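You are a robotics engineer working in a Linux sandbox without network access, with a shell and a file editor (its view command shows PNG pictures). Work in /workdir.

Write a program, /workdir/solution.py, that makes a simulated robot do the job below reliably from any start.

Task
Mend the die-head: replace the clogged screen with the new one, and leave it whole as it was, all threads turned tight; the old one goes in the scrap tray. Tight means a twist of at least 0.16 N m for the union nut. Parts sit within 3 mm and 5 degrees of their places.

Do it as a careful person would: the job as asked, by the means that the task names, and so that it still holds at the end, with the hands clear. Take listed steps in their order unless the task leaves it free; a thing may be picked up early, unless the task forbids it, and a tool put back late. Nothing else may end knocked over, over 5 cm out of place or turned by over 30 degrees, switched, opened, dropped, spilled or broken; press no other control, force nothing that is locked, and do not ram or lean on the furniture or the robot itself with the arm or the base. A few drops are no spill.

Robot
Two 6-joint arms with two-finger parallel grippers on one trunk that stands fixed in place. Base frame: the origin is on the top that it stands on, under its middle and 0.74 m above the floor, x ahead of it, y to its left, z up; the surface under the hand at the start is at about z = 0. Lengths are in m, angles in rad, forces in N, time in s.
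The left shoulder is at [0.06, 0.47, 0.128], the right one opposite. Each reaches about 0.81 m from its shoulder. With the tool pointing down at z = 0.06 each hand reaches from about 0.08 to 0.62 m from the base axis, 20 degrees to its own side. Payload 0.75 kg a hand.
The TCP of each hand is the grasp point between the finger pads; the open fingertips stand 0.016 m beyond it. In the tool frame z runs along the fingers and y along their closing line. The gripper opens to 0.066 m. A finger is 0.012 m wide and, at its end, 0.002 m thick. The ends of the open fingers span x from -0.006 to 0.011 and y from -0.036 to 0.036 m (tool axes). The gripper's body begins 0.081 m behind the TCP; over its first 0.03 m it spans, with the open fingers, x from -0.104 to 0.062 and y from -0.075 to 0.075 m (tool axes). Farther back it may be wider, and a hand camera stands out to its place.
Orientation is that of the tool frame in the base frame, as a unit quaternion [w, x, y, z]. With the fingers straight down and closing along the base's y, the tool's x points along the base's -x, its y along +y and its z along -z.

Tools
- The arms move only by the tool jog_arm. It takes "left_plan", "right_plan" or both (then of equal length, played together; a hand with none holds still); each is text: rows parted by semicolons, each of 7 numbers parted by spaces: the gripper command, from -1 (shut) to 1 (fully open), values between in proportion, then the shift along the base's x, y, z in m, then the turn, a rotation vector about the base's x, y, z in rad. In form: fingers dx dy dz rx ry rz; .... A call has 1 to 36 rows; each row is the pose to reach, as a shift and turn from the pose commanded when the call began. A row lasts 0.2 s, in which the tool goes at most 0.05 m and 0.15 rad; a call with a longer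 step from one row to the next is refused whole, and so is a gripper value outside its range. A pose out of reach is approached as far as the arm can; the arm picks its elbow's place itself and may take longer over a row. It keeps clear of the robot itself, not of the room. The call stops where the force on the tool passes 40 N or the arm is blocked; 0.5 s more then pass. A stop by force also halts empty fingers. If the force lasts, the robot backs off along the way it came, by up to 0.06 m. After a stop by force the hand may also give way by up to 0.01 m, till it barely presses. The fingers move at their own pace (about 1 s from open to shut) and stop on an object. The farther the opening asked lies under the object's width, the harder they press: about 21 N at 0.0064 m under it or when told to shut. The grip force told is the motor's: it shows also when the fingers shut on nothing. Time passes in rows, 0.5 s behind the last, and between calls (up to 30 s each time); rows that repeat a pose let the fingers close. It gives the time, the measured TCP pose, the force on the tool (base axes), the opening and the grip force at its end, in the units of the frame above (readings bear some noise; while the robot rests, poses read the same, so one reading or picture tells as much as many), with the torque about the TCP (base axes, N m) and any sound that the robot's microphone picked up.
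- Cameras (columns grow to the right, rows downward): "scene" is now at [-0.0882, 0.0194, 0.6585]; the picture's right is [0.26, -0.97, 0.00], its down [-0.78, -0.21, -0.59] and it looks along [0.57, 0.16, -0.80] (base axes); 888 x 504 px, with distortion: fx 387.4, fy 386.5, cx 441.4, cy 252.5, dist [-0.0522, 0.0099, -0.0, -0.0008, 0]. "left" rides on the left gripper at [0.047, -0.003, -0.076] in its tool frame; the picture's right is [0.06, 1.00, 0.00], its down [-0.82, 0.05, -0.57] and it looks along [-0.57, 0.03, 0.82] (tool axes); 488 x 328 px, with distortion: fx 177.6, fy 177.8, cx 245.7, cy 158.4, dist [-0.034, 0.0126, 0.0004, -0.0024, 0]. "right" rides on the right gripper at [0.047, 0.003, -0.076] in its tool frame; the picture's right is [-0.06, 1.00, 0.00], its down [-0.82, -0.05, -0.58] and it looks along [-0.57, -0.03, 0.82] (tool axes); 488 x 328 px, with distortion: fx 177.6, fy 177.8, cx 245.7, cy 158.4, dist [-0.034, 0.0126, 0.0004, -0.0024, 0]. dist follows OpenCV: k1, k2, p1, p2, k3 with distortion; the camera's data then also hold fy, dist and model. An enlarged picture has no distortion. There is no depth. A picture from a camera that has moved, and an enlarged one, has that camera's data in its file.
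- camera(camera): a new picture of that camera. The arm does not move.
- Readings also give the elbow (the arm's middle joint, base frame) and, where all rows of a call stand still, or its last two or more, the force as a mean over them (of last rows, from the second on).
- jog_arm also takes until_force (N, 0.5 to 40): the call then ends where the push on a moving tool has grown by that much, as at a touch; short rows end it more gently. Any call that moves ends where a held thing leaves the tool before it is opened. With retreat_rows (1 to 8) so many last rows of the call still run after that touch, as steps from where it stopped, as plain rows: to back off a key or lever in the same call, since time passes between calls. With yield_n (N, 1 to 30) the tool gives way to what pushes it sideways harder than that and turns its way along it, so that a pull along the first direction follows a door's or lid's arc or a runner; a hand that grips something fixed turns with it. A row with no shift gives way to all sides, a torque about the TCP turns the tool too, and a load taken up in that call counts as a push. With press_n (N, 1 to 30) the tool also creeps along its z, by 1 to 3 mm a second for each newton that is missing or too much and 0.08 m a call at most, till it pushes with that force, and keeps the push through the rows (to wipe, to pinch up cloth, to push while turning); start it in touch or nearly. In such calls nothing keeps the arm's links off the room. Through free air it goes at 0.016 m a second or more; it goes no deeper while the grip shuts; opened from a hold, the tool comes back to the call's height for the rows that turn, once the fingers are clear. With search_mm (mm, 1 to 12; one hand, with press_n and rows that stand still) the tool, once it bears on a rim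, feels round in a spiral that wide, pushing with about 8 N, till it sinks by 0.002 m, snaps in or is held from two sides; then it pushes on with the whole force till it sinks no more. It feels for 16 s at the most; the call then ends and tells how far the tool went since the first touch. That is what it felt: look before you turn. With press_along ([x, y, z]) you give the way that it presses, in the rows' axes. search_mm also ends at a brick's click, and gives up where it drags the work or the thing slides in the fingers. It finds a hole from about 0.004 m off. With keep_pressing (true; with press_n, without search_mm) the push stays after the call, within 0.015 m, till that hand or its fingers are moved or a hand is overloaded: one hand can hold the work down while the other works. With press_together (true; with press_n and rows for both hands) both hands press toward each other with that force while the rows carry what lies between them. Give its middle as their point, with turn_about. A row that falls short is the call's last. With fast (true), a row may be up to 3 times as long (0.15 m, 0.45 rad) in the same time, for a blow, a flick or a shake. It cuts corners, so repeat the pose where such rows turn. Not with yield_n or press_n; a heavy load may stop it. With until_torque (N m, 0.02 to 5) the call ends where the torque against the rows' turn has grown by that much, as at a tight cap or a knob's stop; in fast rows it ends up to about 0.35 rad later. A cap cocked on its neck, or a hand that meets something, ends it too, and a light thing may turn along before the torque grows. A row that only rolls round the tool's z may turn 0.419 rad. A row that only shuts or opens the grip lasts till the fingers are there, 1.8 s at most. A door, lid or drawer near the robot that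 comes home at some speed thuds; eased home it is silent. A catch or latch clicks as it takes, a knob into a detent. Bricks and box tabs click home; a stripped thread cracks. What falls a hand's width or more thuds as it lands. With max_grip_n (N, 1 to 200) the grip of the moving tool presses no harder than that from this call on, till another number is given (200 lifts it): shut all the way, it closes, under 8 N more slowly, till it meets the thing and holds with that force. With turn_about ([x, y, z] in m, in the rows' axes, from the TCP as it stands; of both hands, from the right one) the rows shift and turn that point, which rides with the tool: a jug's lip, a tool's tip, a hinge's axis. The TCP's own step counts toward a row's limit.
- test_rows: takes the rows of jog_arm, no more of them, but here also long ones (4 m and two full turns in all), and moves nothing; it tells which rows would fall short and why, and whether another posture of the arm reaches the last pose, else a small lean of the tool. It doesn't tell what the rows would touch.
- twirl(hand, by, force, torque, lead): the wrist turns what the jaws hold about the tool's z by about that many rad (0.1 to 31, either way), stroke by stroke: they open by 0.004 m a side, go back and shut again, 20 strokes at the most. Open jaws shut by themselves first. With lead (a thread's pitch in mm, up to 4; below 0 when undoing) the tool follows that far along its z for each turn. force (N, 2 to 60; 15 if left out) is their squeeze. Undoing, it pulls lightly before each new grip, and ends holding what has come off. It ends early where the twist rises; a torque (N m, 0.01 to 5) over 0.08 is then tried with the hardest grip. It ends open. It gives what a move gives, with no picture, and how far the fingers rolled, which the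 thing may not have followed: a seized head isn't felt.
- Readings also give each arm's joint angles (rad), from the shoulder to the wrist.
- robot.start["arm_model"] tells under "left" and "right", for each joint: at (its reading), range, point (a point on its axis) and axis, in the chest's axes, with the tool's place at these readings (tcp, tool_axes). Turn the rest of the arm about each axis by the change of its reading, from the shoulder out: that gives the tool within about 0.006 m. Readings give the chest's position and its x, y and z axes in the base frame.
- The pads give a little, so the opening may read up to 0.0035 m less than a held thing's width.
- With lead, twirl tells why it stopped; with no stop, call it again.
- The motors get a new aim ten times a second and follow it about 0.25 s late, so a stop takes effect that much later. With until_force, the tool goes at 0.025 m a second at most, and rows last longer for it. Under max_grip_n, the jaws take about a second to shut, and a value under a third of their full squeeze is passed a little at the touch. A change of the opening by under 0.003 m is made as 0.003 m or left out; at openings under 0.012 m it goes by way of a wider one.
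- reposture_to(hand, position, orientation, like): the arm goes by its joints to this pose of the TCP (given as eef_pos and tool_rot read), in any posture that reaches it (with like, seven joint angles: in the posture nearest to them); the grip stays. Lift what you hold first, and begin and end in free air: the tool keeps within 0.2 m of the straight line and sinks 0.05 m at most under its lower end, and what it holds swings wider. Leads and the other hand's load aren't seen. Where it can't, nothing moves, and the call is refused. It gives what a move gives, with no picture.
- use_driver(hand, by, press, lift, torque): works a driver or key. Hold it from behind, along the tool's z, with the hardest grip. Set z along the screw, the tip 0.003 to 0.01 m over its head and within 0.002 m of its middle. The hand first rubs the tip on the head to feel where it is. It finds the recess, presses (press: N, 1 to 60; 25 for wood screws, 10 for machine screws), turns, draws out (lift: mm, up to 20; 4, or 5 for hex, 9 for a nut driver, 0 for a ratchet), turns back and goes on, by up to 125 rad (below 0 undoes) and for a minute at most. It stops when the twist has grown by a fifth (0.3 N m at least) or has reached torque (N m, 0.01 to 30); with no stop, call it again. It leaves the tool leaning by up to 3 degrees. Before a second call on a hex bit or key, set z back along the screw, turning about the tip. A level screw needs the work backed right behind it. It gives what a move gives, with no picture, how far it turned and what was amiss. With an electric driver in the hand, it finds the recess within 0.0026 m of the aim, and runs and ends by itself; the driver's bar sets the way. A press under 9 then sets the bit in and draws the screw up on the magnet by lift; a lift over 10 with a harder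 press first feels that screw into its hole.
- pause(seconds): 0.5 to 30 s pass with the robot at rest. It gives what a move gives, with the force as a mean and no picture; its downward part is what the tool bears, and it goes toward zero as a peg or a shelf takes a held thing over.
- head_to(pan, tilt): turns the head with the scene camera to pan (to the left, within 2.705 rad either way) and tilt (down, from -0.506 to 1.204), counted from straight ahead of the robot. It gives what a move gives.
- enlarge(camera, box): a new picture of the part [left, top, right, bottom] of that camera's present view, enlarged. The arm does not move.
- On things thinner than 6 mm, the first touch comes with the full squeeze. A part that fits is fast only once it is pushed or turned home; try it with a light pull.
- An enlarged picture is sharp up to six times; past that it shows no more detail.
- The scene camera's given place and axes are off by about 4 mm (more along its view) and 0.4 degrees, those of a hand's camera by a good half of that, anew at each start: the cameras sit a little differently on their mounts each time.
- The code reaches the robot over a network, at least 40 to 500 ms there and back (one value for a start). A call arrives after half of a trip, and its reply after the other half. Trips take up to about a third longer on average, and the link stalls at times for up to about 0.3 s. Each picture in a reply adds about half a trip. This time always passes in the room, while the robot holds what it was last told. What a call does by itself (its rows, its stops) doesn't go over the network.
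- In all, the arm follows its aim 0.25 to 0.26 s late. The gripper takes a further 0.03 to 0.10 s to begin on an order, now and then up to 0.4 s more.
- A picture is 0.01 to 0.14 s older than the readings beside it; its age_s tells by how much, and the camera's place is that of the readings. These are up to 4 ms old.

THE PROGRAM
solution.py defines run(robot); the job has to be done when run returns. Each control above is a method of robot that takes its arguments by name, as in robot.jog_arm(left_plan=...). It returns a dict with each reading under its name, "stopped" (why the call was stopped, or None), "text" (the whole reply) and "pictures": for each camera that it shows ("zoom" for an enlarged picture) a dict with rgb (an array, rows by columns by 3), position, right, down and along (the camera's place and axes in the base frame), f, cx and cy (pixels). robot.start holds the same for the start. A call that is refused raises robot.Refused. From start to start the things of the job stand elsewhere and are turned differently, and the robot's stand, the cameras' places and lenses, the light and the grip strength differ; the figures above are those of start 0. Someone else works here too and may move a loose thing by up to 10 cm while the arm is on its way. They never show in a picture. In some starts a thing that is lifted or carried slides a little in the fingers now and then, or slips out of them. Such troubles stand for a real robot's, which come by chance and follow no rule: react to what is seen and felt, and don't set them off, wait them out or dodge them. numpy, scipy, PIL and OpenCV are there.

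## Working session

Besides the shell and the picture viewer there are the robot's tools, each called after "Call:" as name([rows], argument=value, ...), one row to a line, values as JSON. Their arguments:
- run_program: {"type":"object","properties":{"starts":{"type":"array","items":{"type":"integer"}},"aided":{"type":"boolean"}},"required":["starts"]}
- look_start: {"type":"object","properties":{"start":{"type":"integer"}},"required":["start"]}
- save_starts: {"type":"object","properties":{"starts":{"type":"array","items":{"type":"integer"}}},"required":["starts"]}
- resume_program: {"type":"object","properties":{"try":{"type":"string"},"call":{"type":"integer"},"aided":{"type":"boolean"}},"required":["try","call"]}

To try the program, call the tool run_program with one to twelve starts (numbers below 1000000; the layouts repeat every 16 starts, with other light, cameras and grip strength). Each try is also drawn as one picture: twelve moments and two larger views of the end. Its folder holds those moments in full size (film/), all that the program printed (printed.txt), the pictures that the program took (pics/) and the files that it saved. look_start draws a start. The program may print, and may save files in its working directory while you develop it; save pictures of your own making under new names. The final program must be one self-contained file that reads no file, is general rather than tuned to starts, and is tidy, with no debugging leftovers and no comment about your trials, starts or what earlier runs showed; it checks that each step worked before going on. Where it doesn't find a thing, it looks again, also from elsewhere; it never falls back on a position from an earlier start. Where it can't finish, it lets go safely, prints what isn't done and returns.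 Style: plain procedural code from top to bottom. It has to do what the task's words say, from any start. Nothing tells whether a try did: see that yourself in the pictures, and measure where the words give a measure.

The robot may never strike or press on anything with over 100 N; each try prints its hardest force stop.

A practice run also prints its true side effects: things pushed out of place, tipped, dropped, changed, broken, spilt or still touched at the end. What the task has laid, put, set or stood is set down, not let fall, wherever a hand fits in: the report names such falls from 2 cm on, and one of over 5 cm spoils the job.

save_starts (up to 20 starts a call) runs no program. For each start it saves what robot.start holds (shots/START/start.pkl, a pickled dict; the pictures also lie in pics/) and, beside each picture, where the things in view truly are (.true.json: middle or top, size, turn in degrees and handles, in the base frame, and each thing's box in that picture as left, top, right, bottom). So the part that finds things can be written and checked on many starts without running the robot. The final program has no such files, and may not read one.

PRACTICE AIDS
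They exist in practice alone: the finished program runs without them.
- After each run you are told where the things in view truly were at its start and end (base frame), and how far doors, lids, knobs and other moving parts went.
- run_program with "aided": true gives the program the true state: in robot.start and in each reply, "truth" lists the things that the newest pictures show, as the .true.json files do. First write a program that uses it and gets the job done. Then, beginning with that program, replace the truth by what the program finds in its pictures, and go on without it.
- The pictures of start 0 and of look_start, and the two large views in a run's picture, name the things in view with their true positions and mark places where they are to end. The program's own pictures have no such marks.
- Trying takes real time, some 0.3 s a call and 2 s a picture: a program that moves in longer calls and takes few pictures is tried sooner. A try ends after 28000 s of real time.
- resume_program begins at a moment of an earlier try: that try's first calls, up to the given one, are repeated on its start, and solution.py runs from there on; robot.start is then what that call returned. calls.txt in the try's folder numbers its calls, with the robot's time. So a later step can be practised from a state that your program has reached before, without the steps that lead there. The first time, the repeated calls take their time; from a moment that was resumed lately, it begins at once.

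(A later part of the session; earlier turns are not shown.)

View /workdir/my/a.png

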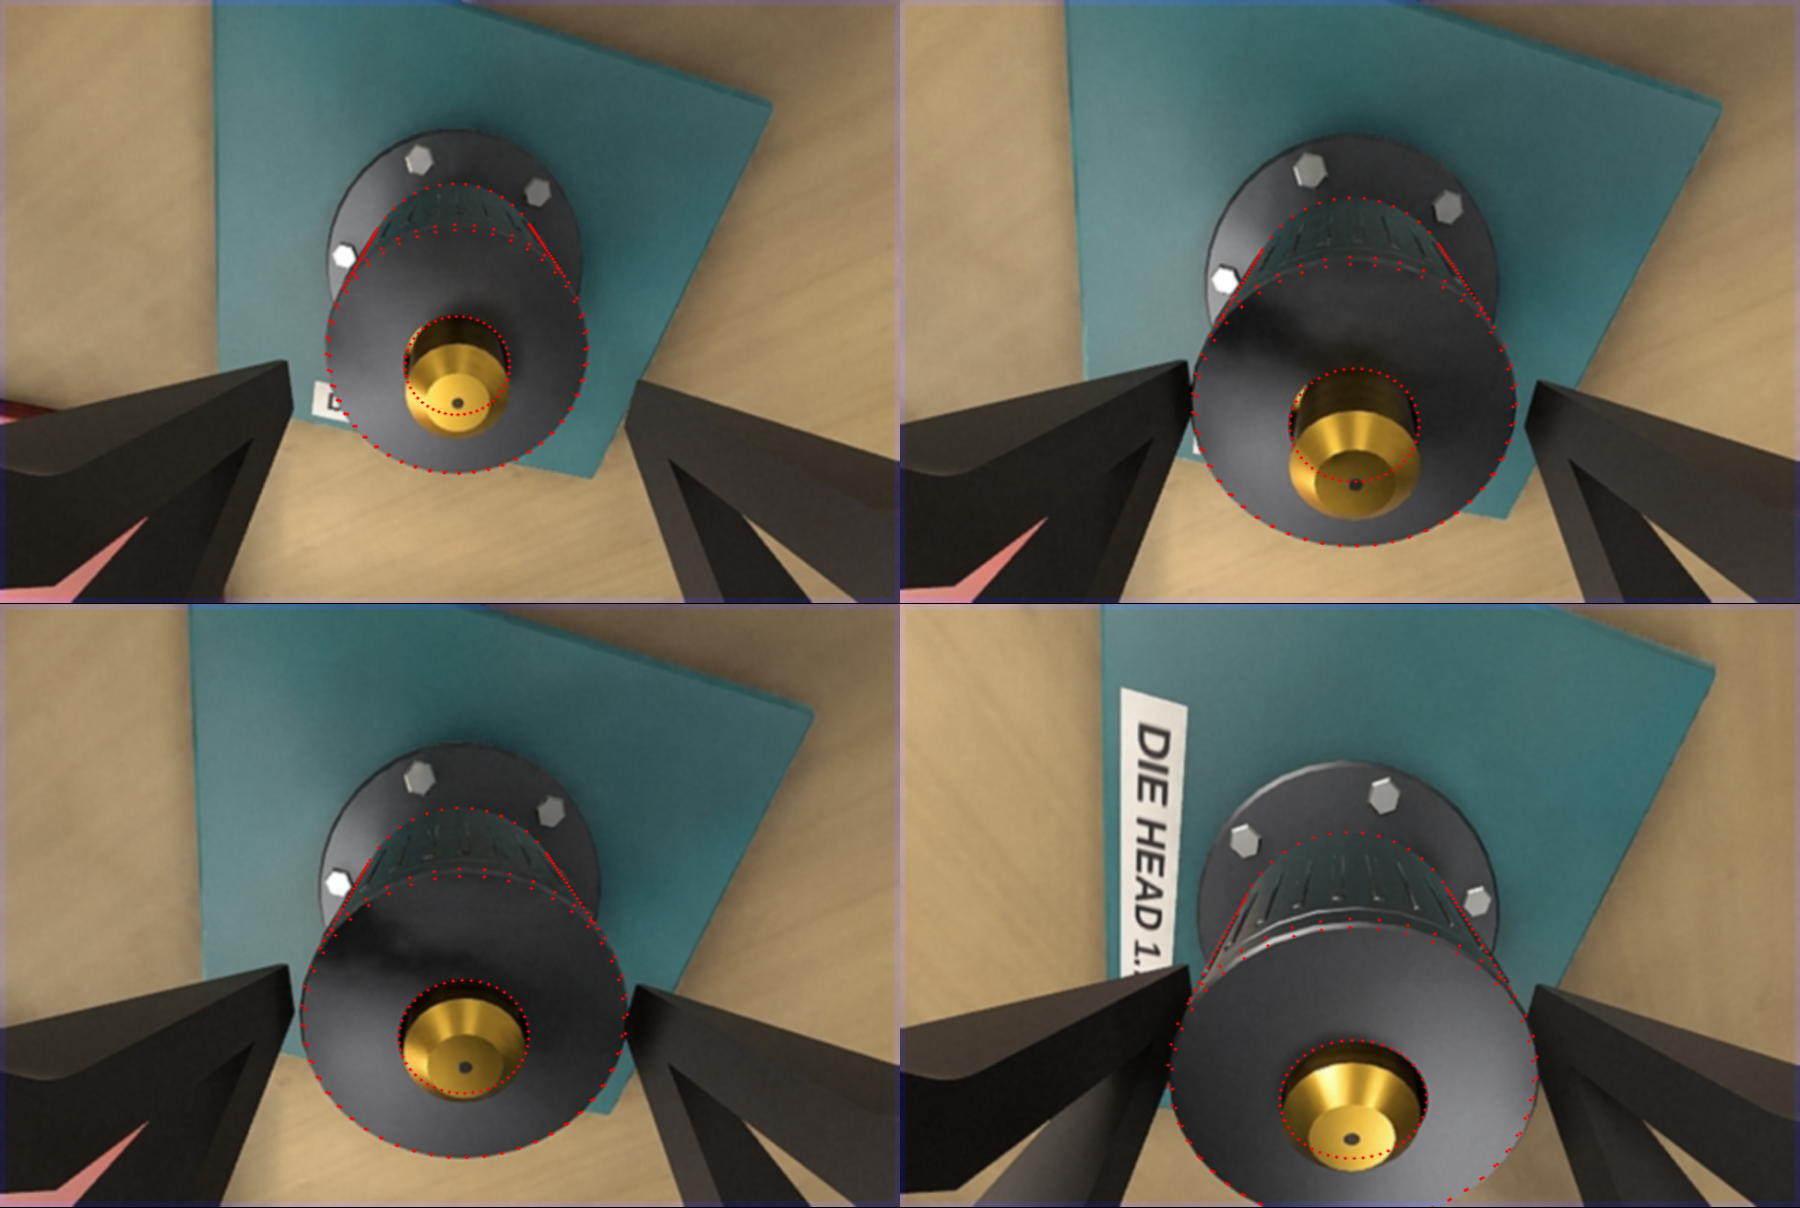

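```bash
cd /workdir && ls && ls src dev && wc -l src/*.py && cat src/a_head.py src/b_kin.py src/c_move.py
```

```text
dev
my
pics
runs
shots
solution.py
src
start0
dev:
an7.py
dbg.py
e1.py
e10.py
e11.py
e12.py
e2.py
e3.py
e4.py
e4lib.py
e5.py
e6.py
e7.py
e8.py
e8lib.py
e9.py
explib.py
explib2.py
fing.py
fit0.py
fit1.py
geo.py
kin.py
layouts.pkl
load.py
oldfit.py
sheet.py
src_old
t1.py
t2.py
t3.py
t4.py
vis0.py

src:
a_head.py
b_kin.py
c_move.py
d_view.py
e_fit.py
f_sight.py
g_scene.py
   54 src/a_head.py
   96 src/b_kin.py
   88 src/c_move.py
   48 src/d_view.py
  171 src/e_fit.py
   82 src/f_sight.py
  153 src/g_scene.py
  692 total
"""Change the screen of the die-head.

From the bottom up the die-head is: stand, screen, breaker plate, strand die, and the
union nut over them all. The left hand takes it apart and puts it together; the right
hand fetches the new screen. The arms' own readings are some degrees and millimetres
off, so every grip and every placing is aimed by fitting outlines to the hand's pictures.
"""
from functools import partial
from types import SimpleNamespace

import cv2
import numpy as np
from scipy.spatial.transform import Rotation

UP = np.array([0.0, 0.0, 1.0])
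LEVEL = np.eye(3)

# The robot. Places on the hand are in the tool frame; balls are x, y, z and radius.
JOINTS = [0, 1, 3, 4, 5, 6]
LINK, HAND_LENGTH, FULL_OPENING = 0.303, 0.2, 0.066
PINCH = np.array([0.0043, 0.0, 0.016])
FINGER = np.array([[-0.0139, 0.0038, -0.014], [-0.0004, -0.0003, 0.016], [0.0094, -0.0003, 0.016],
                   [0.0094, 0.001, 0.016], [0.0148, 0.0171, -0.014]])
HAND_BALLS = np.array(
    [[x, side * y, z, radius] for side in (-1, 1) for x, y, z, radius in
     [(0.004, 0.037, 0.007, 0.009), (0, 0.046, -0.016, 0.016), (-0.005, 0.052, -0.05, 0.028), (0, 0.05, -0.105, 0.04)]]
    + [[0.05, 0, -0.088, 0.033], [-0.07, 0, -0.115, 0.04], [0, 0, -0.15, 0.045], [0, 0, -0.2, 0.045]])
MAST_BALLS = np.array([[0, 0, 0, 0.06]] + [[0, 0, height, 0.04] for height in np.arange(0.04, 0.7, 0.04)])
CLOSE_UP = [98, 0, 392, 198]

# The turned parts, with their profiles as (radius, height) from the foot up.
DISC = SimpleNamespace(
    profile=[(0.019, 0), (0.019, 0.0152), (0.0182, 0.016), (0.012, 0.016), (0.012, 0.0198), (0.0108, 0.021)],
    height=0.021, grip_height=0.006, width=0.038, weight=1.4, overlap=0.005)
DIE = SimpleNamespace(
    profile=[(0.019, 0), (0.019, 0.0112), (0.0182, 0.012), (0.01, 0.012), (0.01, 0.03), (0.006, 0.034)],
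    height=0.034, grip_height=0.017, width=0.02, weight=1.4, overlap=0.005)
NUT = SimpleNamespace(
    profile=[(0.0275, 0), (0.0275, 0.0613), (0.0269, 0.062), (0.011, 0.062)],
    height=0.062, grip_height=0.042, width=0.055, weight=5.5, overlap=0.07)
BOSS = [(0.04, 0.016), (0.022, 0.018), (0.022, 0.034), (0.012, 0.039)]
NUT_HOME, NUT_FREE, PITCH = 0.022, 0.03, 0.002
SLAB_HEIGHT, TRAY_FLOOR = 0.012, 0.004
LEAFLET_FOOT = np.array([[0.096, 0.21, 0], [0.096, -0.21, 0], [-0.096, -0.21, 0], [-0.096, 0.21, 0]])
LEAFLET_BOARD = np.array([[0.096, 0.21, 0], [0.096, -0.21, 0], [-0.055, -0.21, 0.265], [-0.055, 0.21, 0.265]])

# Hues, as the logarithms of red and of blue over green, less those of the table.
HUES = {"wood": (-0.02, 0), "paper": (-0.11, 0.2), "teal": (-0.65, 0.31), "red": (0.6, 0.2), "green": (-0.45, 0.07)}


class Trouble(Exception):
    """A step has not worked."""


# ---------------------------------------------------------------- kinematics

def turn(vector):
    return Rotation.from_rotvec(vector).as_matrix()


def turn_between(new, old):
    return Rotation.from_matrix(new @ old.T).as_rotvec()


def norm(vector):
    return np.linalg.norm(vector, axis=-1)


def pointing_down(heading, lean=0.0):
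    """Tool axes with the fingers down, leaning ahead along the heading."""
    return turn(heading * UP) @ turn([0, -lean, 0]) @ np.diag([-1.0, 1.0, -1.0])


def forward(arm, q):
    """The tool's place and axes, the Jacobian and the joints' places at these angles."""
    axes, shift, spindles, joints = np.eye(3), arm.chest, [], []
    for spindle, point, step in zip(arm.spindles, arm.points, turn(arm.spindles * (q - arm.at)[:, None])):
        spindles.append(axes @ spindle)
        joints.append(axes @ point + shift)
        shift = shift + axes @ (point - step @ point)
        axes = axes @ step
    tcp, spindles, joints = axes @ arm.tcp + shift, np.array(spindles), np.array(joints)
    return tcp, axes @ arm.tool_axes, np.hstack([np.cross(spindles, tcp - joints), spindles]).T, joints


def inverse(arm, place, axes, q):
    """Joint angles near q that bring the tool to a pose, or as near to it as they can."""
    for _ in range(40):
        tcp, tool_axes, jacobian, _ = forward(arm, q)
        miss = np.r_[place - tcp, turn_between(axes, tool_axes)]
        if abs(miss).max() < 1e-5:
            break
        step = np.linalg.solve(jacobian.T @ jacobian + 1e-4 * np.eye(6), jacobian.T @ miss)
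        q = np.clip(q + step * min(1, 0.5 / abs(step).max()), *arm.limits.T)
    return q


def make_arm(robot, hand):
    model = robot.start["arm_model"][hand]
    spindles = np.array(model["axis"])[JOINTS]
    arm = SimpleNamespace(
        robot=robot, hand=hand, chest=np.array(robot.start["chest position"]),
        spindles=spindles / norm(spindles)[:, None], points=np.array(model["point"])[JOINTS],
        at=np.array(model["at"])[JOINTS], limits=np.array(model["range"])[JOINTS],
        tcp=np.array(model["tcp"]), tool_axes=Rotation.from_matrix(np.array(model["tool_axes"]).T).as_matrix(),
        rise=0.0, twist=np.zeros(3), doubt=0.1, grip=1.0, held=None, hold=None, load=0.0)
    arm.shoulder = arm.chest + arm.points[1]
    take_readings(arm, robot.start)
    arm.order = (arm.read_place, arm.read_axes)
    picture = robot.start["pictures"][hand]
    arm.eye = arm.read_axes.T @ (picture["position"] - arm.read_place)
    arm.eye_axes = arm.read_axes.T @ camera_axes(picture)
    return arm


def take_readings(arm, reply):
    q = np.array(reply[arm.hand + "_joint angles"])[JOINTS]
    tcp, _, jacobian, _ = forward(arm, q)
    arm.q = q + np.linalg.pinv(jacobian[:3]) @ (reply[arm.hand + "_eef_pos"] - tcp)
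    arm.read_place, arm.read_axes = forward(arm, arm.q)[:2]
    arm.opening = reply[arm.hand + "_opening"]
    arm.reply = reply


def heading_to(arm, place):
    return np.arctan2(place[1] - arm.shoulder[1], place[0] - arm.shoulder[0])


def tool_pose(arm):
    """Where the tool is, with its true height and tilt. The tilt's error turns with the waist."""
    waist = turn(heading_to(arm, arm.read_place) * UP)
    return arm.read_place + arm.rise * UP, turn(waist @ arm.twist) @ arm.read_axes


def as_read(arm, place, axes):
    """What the motors will read when the tool is at this pose."""
    waist = turn(heading_to(arm, place) * UP)
    return place - arm.rise * UP, turn(-waist @ arm.twist) @ axes


def to_tool(arm, pose):
    place, axes = tool_pose(arm)
    return (pose[0] - place) @ axes, axes.T @ pose[1]


def from_tool(arm, pose):
    place, axes = tool_pose(arm)
    return place + axes @ pose[0], axes @ pose[1]


# ---------------------------------------------------------------- moving

def send(arm, poses, **options):
    """Play poses, given as the motors read them. Tells why it stopped, if it did."""
    for first in range(0, len(poses), 36):
        chunk = poses[first:first + 36]
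        rows = [np.r_[arm.grip, place - arm.order[0], turn_between(axes, arm.order[1])] for place, axes in chunk]
        plan = "; ".join(" ".join(f"{value:.6f}" for value in row) for row in rows)
        take_readings(arm, arm.robot.jog_arm(**{arm.hand + "_plan": plan}, **options))
        arm.order = chunk[-1]
        if arm.reply["stopped"]:
            arm.order = (arm.read_place, arm.read_axes)
            return arm.reply["stopped"]
    return None


def line(start, end, step, angle=0.12):
    """Poses on the straight way from one pose to another, the first left out."""
    shift, swing = end[0] - start[0], turn_between(end[1], start[1])
    count = int(max(1, np.ceil(norm(shift) / step), np.ceil(norm(swing) / angle)))
    return [(start[0] + shift * k / count, turn(swing * k / count) @ start[1]) for k in range(1, count + 1)]


def arc(arm, start, end, count=8):
    """Poses on the way from one pose to another that swings round the shoulder, the first left out."""
    swing = heading_to(arm, end[0]) - heading_to(arm, start[0])
    back = turn(-swing * UP)
    shift, tilt = arm.shoulder + back @ (end[0] - arm.shoulder) - start[0], turn_between(back @ end[1], start[1])
    poses = []
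    for share in np.arange(1, count + 1) / count:
        waist = turn(share * swing * UP)
        poses.append((arm.shoulder + waist @ (start[0] + share * shift - arm.shoulder), waist @ turn(share * tilt) @ start[1]))
    return poses


def sag_and_friction(arm, place):
    """How far each joint hangs off its aim, and how far it trails the aim when it moves."""
    reach = norm((place - arm.shoulder)[:2])
    shoulder = 0.051 * reach - 0.0038
    burden = arm.load * np.array([0, 0.0037 * reach, 0.00075, 0, 0, 0])
    sag = -np.array([0, shoulder, 0.0092, 0, 0, 0]) - burden
    return sag, np.array([0.0043, 0.6 * shoulder, 0.007, 0.002, 0.001, 0.003]) + 0.2 * burden


def move(arm, poses, step=0.03, **options):
    """Go through true poses on straight lines, aiming beyond them by the joints' sag and friction."""
    here, q, aims = tool_pose(arm), arm.q, [arm.order]
    lead = inverse(arm, *arm.order, q) - q - sag_and_friction(arm, here[0])[0]
    resting = q
    for start, end in zip([here] + poses, poses):
        for place, axes in line(start, end, step):
            q = inverse(arm, *as_read(arm, place, axes), q)
            sag, friction = sag_and_friction(arm, place)
            spare = 1.0 if norm(place - here[0]) > 0.012 else 2.0
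            lead = np.clip(lead, -spare * friction - 0.002, spare * friction + 0.002)
            way = np.sign(q - resting) * (abs(q - resting) > 0.0012)
            lead = np.where(way != 0, way * np.maximum(way * lead, friction), lead)
            resting = np.where(way != 0, q, resting)
            aims += line(aims[-1], forward(arm, q + sag + lead)[:2], 0.048, 0.145)
    return send(arm, aims[1:], **options)


def settle(arm, place, axes, within=0.0006, step=0.01):
    """Go to a true pose and correct until the tool is there. Tells whether it got there."""
    for _ in range(8):
        if move(arm, [(place, axes)], step):
            return False
        miss = place - tool_pose(arm)[0]
        dbg("   settle", miss * 1000)  # DEV
        if norm(miss[:2]) < within and abs(miss[2]) < 2 * within:
            return True
    return False


def set_fingers(arm, opening, **options):
    arm.grip = float(np.clip(2 * opening / FULL_OPENING - 1, -1, 1))
    send(arm, [arm.order] * 3, **options)


def anchor(arm):
    """Give the arm an absolute aim, so that the aim that later rows start from is known."""
    place = arm.read_place + 0.01 * UP
    x, y, z, w = Rotation.from_matrix(arm.read_axes).as_quat().tolist()
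    arm.order = (place, arm.read_axes)
    take_readings(arm, arm.robot.reposture_to(
        hand=arm.hand, position=place.tolist(), orientation=[w, x, y, z], like=arm.reply[arm.hand + "_joint angles"]))
```

```bash
cd /workdir && cat src/d_view.py src/e_fit.py
```

```text
# ---------------------------------------------------------------- pictures

def camera_axes(picture):
    return Rotation.from_matrix(np.array([picture["right"], picture["down"], picture["along"]]).T).as_matrix()


def make_view(picture, eye, axes):
    """A picture freed of distortion, with the camera's pose and a mask of its usable part."""
    lens = np.array([[picture["f"], 0, picture["cx"]], [0, picture.get("fy", picture["f"]), picture["cy"]], [0, 0, 1]])
    rgb = np.asarray(picture["rgb"], np.float32)
    usable = np.zeros(rgb.shape[:2], np.uint8)
    usable[3:-3, 3:-3] = 1
    if picture.get("dist") is not None:
        maps = cv2.initUndistortRectifyMap(lens, np.array(picture["dist"]), None, lens, usable.shape[::-1], cv2.CV_32FC1)
        rgb, usable = cv2.remap(rgb, *maps, cv2.INTER_CUBIC), cv2.remap(usable, *maps, cv2.INTER_NEAREST)
    rgb = np.maximum(cv2.GaussianBlur(rgb, (0, 0), 0.7), 0)
    return SimpleNamespace(rgb=rgb, tones=np.sqrt(rgb + 10), usable=usable, lens=lens, eye=eye, axes=axes)


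def project(view, points):
    seen = (points - view.eye) @ view.axes @ view.lens.T
    return seen[..., :2] / np.maximum(seen[..., 2:], 0.005)


def on_level(view, pixels, height):
    """Where the rays through these pixels meet a level plane."""
    pixels = np.asarray(pixels, float)
    rays = np.concatenate([pixels, np.ones_like(pixels[..., :1])], -1) @ np.linalg.inv(view.lens).T @ view.axes.T
    return view.eye + rays * (height - view.eye[2]) / rays[..., 2:]


def sample(image, pixels, mode=cv2.INTER_LINEAR):
    pixels = np.clip(pixels, -10, 5000).astype(np.float32)
    return cv2.remap(image, pixels[..., 0], pixels[..., 1], mode)


def hull_of(view, points):
    return cv2.convexHull(np.clip(project(view, points), -9000, 9000).astype(np.int32))


def without(view, bodies):
    """The view with what lies behind these bodies, each a set of points, masked out."""
    usable = view.usable.copy()
    for points in bodies:
        cv2.fillConvexPoly(usable, hull_of(view, points), 0)
    return SimpleNamespace(**{**vars(view), "usable": cv2.erode(usable, np.ones((7, 7)))})


# ---------------------------------------------------------------- fitting outlines
# An outline is an array with one row for each edge point, in the thing's own frame: the point,
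# the edge's direction, the outward direction, and the change of colour that is expected
# outward across it (zero where any edge will do).

def edge_rows(points, along, outward, cue=(0, 0, 0)):
    return np.hstack(np.broadcast_arrays(points, along, outward, np.asarray(cue, float)))


def straight_edge(start, end, outward, count, cue=(0, 0, 0)):
    start, end = np.asarray(start), np.asarray(end)
    return edge_rows(start + np.linspace(0.06, 0.94, count)[:, None] * (end - start), end - start, outward, cue)


def spokes(count):
    angles = np.linspace(0, 2 * np.pi, count, endpoint=False)
    return np.stack([np.cos(angles), np.sin(angles), np.zeros(count)], -1)


def round_edge(radius, height, count=48, cue=(0, 0, 0)):
    return edge_rows(spokes(count) * radius + height * UP, np.cross(UP, spokes(count)), spokes(count), cue)


def in_sight(points, profile, eye):
    """Which points are not hidden from the eye by a turned body with this profile."""
    radii, heights = np.array(profile).T
    levels = np.arange(heights[0] + 0.00025, heights[-1], 0.0005)
    share = (levels - points[:, 2:]) / (eye[2] - points[:, 2:])
    ray = points[:, None, :2] + share[..., None] * (eye[:2] - points[:, None, :2])
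    return ~((share > 0) & (norm(ray) < np.interp(levels, heights, radii) - 0.0001)).any(1)


def part_outline(shape, eye):
    """The visible rims and flanks of a turned part."""
    rows = [round_edge(radius, height) for radius, height in shape.profile]
    for (radius, low), (next_radius, high) in zip(shape.profile, shape.profile[1:]):
        if radius == next_radius and high - low > 0.01 and norm(eye[:2]) > 1.3 * radius:
            for side in (-1, 1):
                angle = np.arctan2(eye[1], eye[0]) + side * np.arccos(radius / norm(eye[:2]))
                out = np.array([np.cos(angle), np.sin(angle), 0])
                rows.append(straight_edge(out * radius + low * UP, out * radius + high * UP, out, int((high - low) / 0.003)))
    rows = np.vstack(rows)
    return rows[in_sight(rows[:, :3], shape.profile, eye)]


def slab_outline(half, bevel, cue, eye):
    """The outermost edges of an oblong slab, as seen from the eye."""
    rows = []
    for out, (reach, length) in zip(spokes(4), [half, half[::-1]] * 2):
        edges = [(reach, bevel), (reach, SLAB_HEIGHT - bevel), (reach - bevel, SLAB_HEIGHT)]
        reach, level = max(edges, key=lambda edge: (edge[0] - eye @ out) / (eye[2] - edge[1]))
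        middle, along = out * reach + level * UP, np.cross(UP, out) * length
        rows.append(straight_edge(middle - along, middle + along, out, 30, cue))
    return np.vstack(rows)


def stand_outline(eye):
    flange = round_edge(0.04, 0.016, 60, (-0.6, 0.6, 0.5))
    flange[flange[:, 6:9] @ eye > 0.04, 2] = SLAB_HEIGHT
    rows = np.vstack([slab_outline((0.075, 0.065), 0.0015, (0.85, -0.1, -0.5), eye), flange])
    return rows[in_sight(rows[:, :3], BOSS[1:], eye)]


def finger_corners(arm, side):
    """In the tool frame: a finger's far edge, the corners of its tip, and its outer edge."""
    return (FINGER + [0, arm.opening / 2, 0]) * [1, side, 1]


def finger_outline(arm):
    rows = []
    for side in (-1, 1):
        corners = finger_corners(arm, side)
        for first, out in ((0, [-1, -side, 0]), (1, [0, -side, 1]), (3, [1, 0, 1])):
            rows.append(straight_edge(corners[first], corners[first + 1], out, 15, (0.58, 0.58, 0.58)))
    return np.vstack(rows)


def edge_normals(view, rows, place, axes):
    """The edge points in the picture, and the outward normals there."""
    points = place + rows[:, :3] @ axes.T
    pixels = project(view, points)
    along = project(view, points + 1e-3 * rows[:, 3:6] @ axes.T) - pixels
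    outward = project(view, points + 1e-3 * rows[:, 6:9] @ axes.T) - pixels
    normals = along[:, ::-1] * [1, -1] / (norm(along)[:, None] + 1e-12)
    return pixels, normals * np.sign((normals * outward).sum(1))[:, None]


def match_edges(view, rows, place, axes, reach):
    """For each edge point the clearest edge of the picture within reach (pixels) across it."""
    pixels, normals = edge_normals(view, rows, place, axes)
    steps = np.arange(-np.ceil(2 * reach) - 1, np.ceil(2 * reach) + 2) / 2
    track = pixels[:, None] + normals[:, None] * steps[:, None]
    slope = np.gradient(sample(view.tones, track), 0.5, axis=1)
    cue = rows[:, None, 9:]
    strength = np.where(cue.any(2), (slope * cue).sum(2), norm(slope)) * (1 - 0.4 * (steps / steps[-1]) ** 2)
    usable = sample(view.usable, track, cv2.INTER_NEAREST) > 0
    before, middle, after = strength[:, :-2], strength[:, 1:-1], strength[:, 2:]
    peaks = np.where((middle > before) & (middle >= after) & usable[:, 1:-1], middle, 0)
    best = np.arange(len(rows)), peaks.argmax(1)
    bend = np.minimum(before[best] - 2 * middle[best] + after[best], -1e-6)
    offset = steps[1:-1][best[1]] + np.clip(0.25 * (before[best] - after[best]) / bend, -0.5, 0.5)
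    seen = usable[:, len(steps) // 2]
    weight = np.clip((peaks[best] - 0.06) / 0.25, 0, 1)
    return rows[seen, :3], (pixels + normals * offset[:, None])[seen], normals[seen], weight[seen]


def fit_outline(views, outline, pose, slack, reaches):
    """Shift and turn a pose until the outline lies on the pictures' edges.

    slack tells how far each of the six freedoms may be off, in the thing's axes; reaches are the
    angles within which edges are sought, round by round. Gives the pose and the share of the
    outline that is borne out."""
    place, axes = pose
    support = 0.0
    for reach in reaches:
        found = [match_edges(view, outline((view.eye - place) @ axes), place, axes, max(1.5, reach * view.lens[0, 0]))
                 for view in views]
        for _ in range(4):
            matrix = np.diag(1 / np.square(slack))
            pull = matrix @ np.r_[(pose[0] - place) @ axes, turn_between(pose[1], axes) @ axes]
            borne = []
            for view, (points, edges, normals, weight) in zip(views, found):
                pixels = project(view, place + points @ axes.T)
                moved = [points + 1e-5 * unit for unit in np.eye(3)] + [points + 1e-5 * np.cross(unit, points) for unit in np.eye(3)]
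                slopes = ((project(view, place + np.array(moved) @ axes.T) - pixels) * normals).sum(2) / 1e-5
                miss = ((edges - pixels) * normals).sum(1)
                scale = max(0.4, 0.2 * reach * view.lens[0, 0])
                trust = weight / (scale ** 2 + miss ** 2) / 4
                matrix += slopes * trust @ slopes.T
                pull += slopes * trust @ miss
                borne.append(weight * (abs(miss) < 0.8))
            step = np.linalg.solve(matrix, pull)
            place, axes = place + axes @ step[:3], axes @ turn(step[3:])
            support = np.concatenate(borne).sum() / max(30, len(np.concatenate(borne)))
    return (place, axes), support


def likely_places(view, outline, pose, radius, grain, count):
    """The places on the pose's level, within a radius, where the outline best lies on edges."""
    place, axes = pose
    blur = max(0.5, 0.5 * grain * view.lens[0, 0] / norm(place - view.eye))
    tones = cv2.GaussianBlur(view.tones, (0, 0), blur)
    slopes = [np.gradient(tones, axis=axis) * np.hypot(blur, 1.2) for axis in (1, 0)]
    tiles = int(np.ceil(radius / grain / 10))
    steps = (np.arange(20 * tiles) - 10 * tiles) * grain
    places = place + np.stack(np.meshgrid(steps, steps, [0.0], indexing="ij"), -1)[:, :, 0]
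    score = np.zeros(places.shape[:2], np.float32)
    for row, column in np.ndindex(tiles, tiles):
        tile = np.s_[20 * row:20 * row + 20, 20 * column:20 * column + 20]
        spots = places[tile].reshape(-1, 3)
        rows = outline((view.eye - spots.mean(0)) @ axes)
        nx, ny = edge_normals(view, rows, spots.mean(0), axes)[1].T[:, :, None]
        pixels = project(view, spots[:, None] + rows[:, :3] @ axes.T)
        gx, gy = (sample(slope, pixels) for slope in slopes)
        across, along = gx * nx + gy * ny, gx * ny - gy * nx
        strength = np.where(rows[:, 9:].any(1), (across * rows[:, 9:]).sum(2), norm(across)) - 2 * norm(along)
        usable = sample(view.usable, pixels, cv2.INTER_NEAREST)
        borne = (np.clip(strength / 0.25, 0, 1) * usable).sum(1) / np.maximum(usable.sum(1), 0.6 * len(rows))
        score[tile] = borne.reshape(20, 20)
    score[norm(places - place) > radius] = 0
    peaks = (score == cv2.dilate(score, np.ones((5, 5)))) & (score > 0)
    return places[peaks][np.argsort(-score[peaks])[:count]]


def best_fit(view, outline, poses, slack, reach):
    """The best fit from among several first guesses, and its support."""
    reaches = np.geomspace(reach, 0.004, 5)
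    fits = [fit_outline([view], outline, pose, slack, reaches) for pose in poses]
    return max(fits, key=lambda fit: fit[1], default=(None, 0.0))
```

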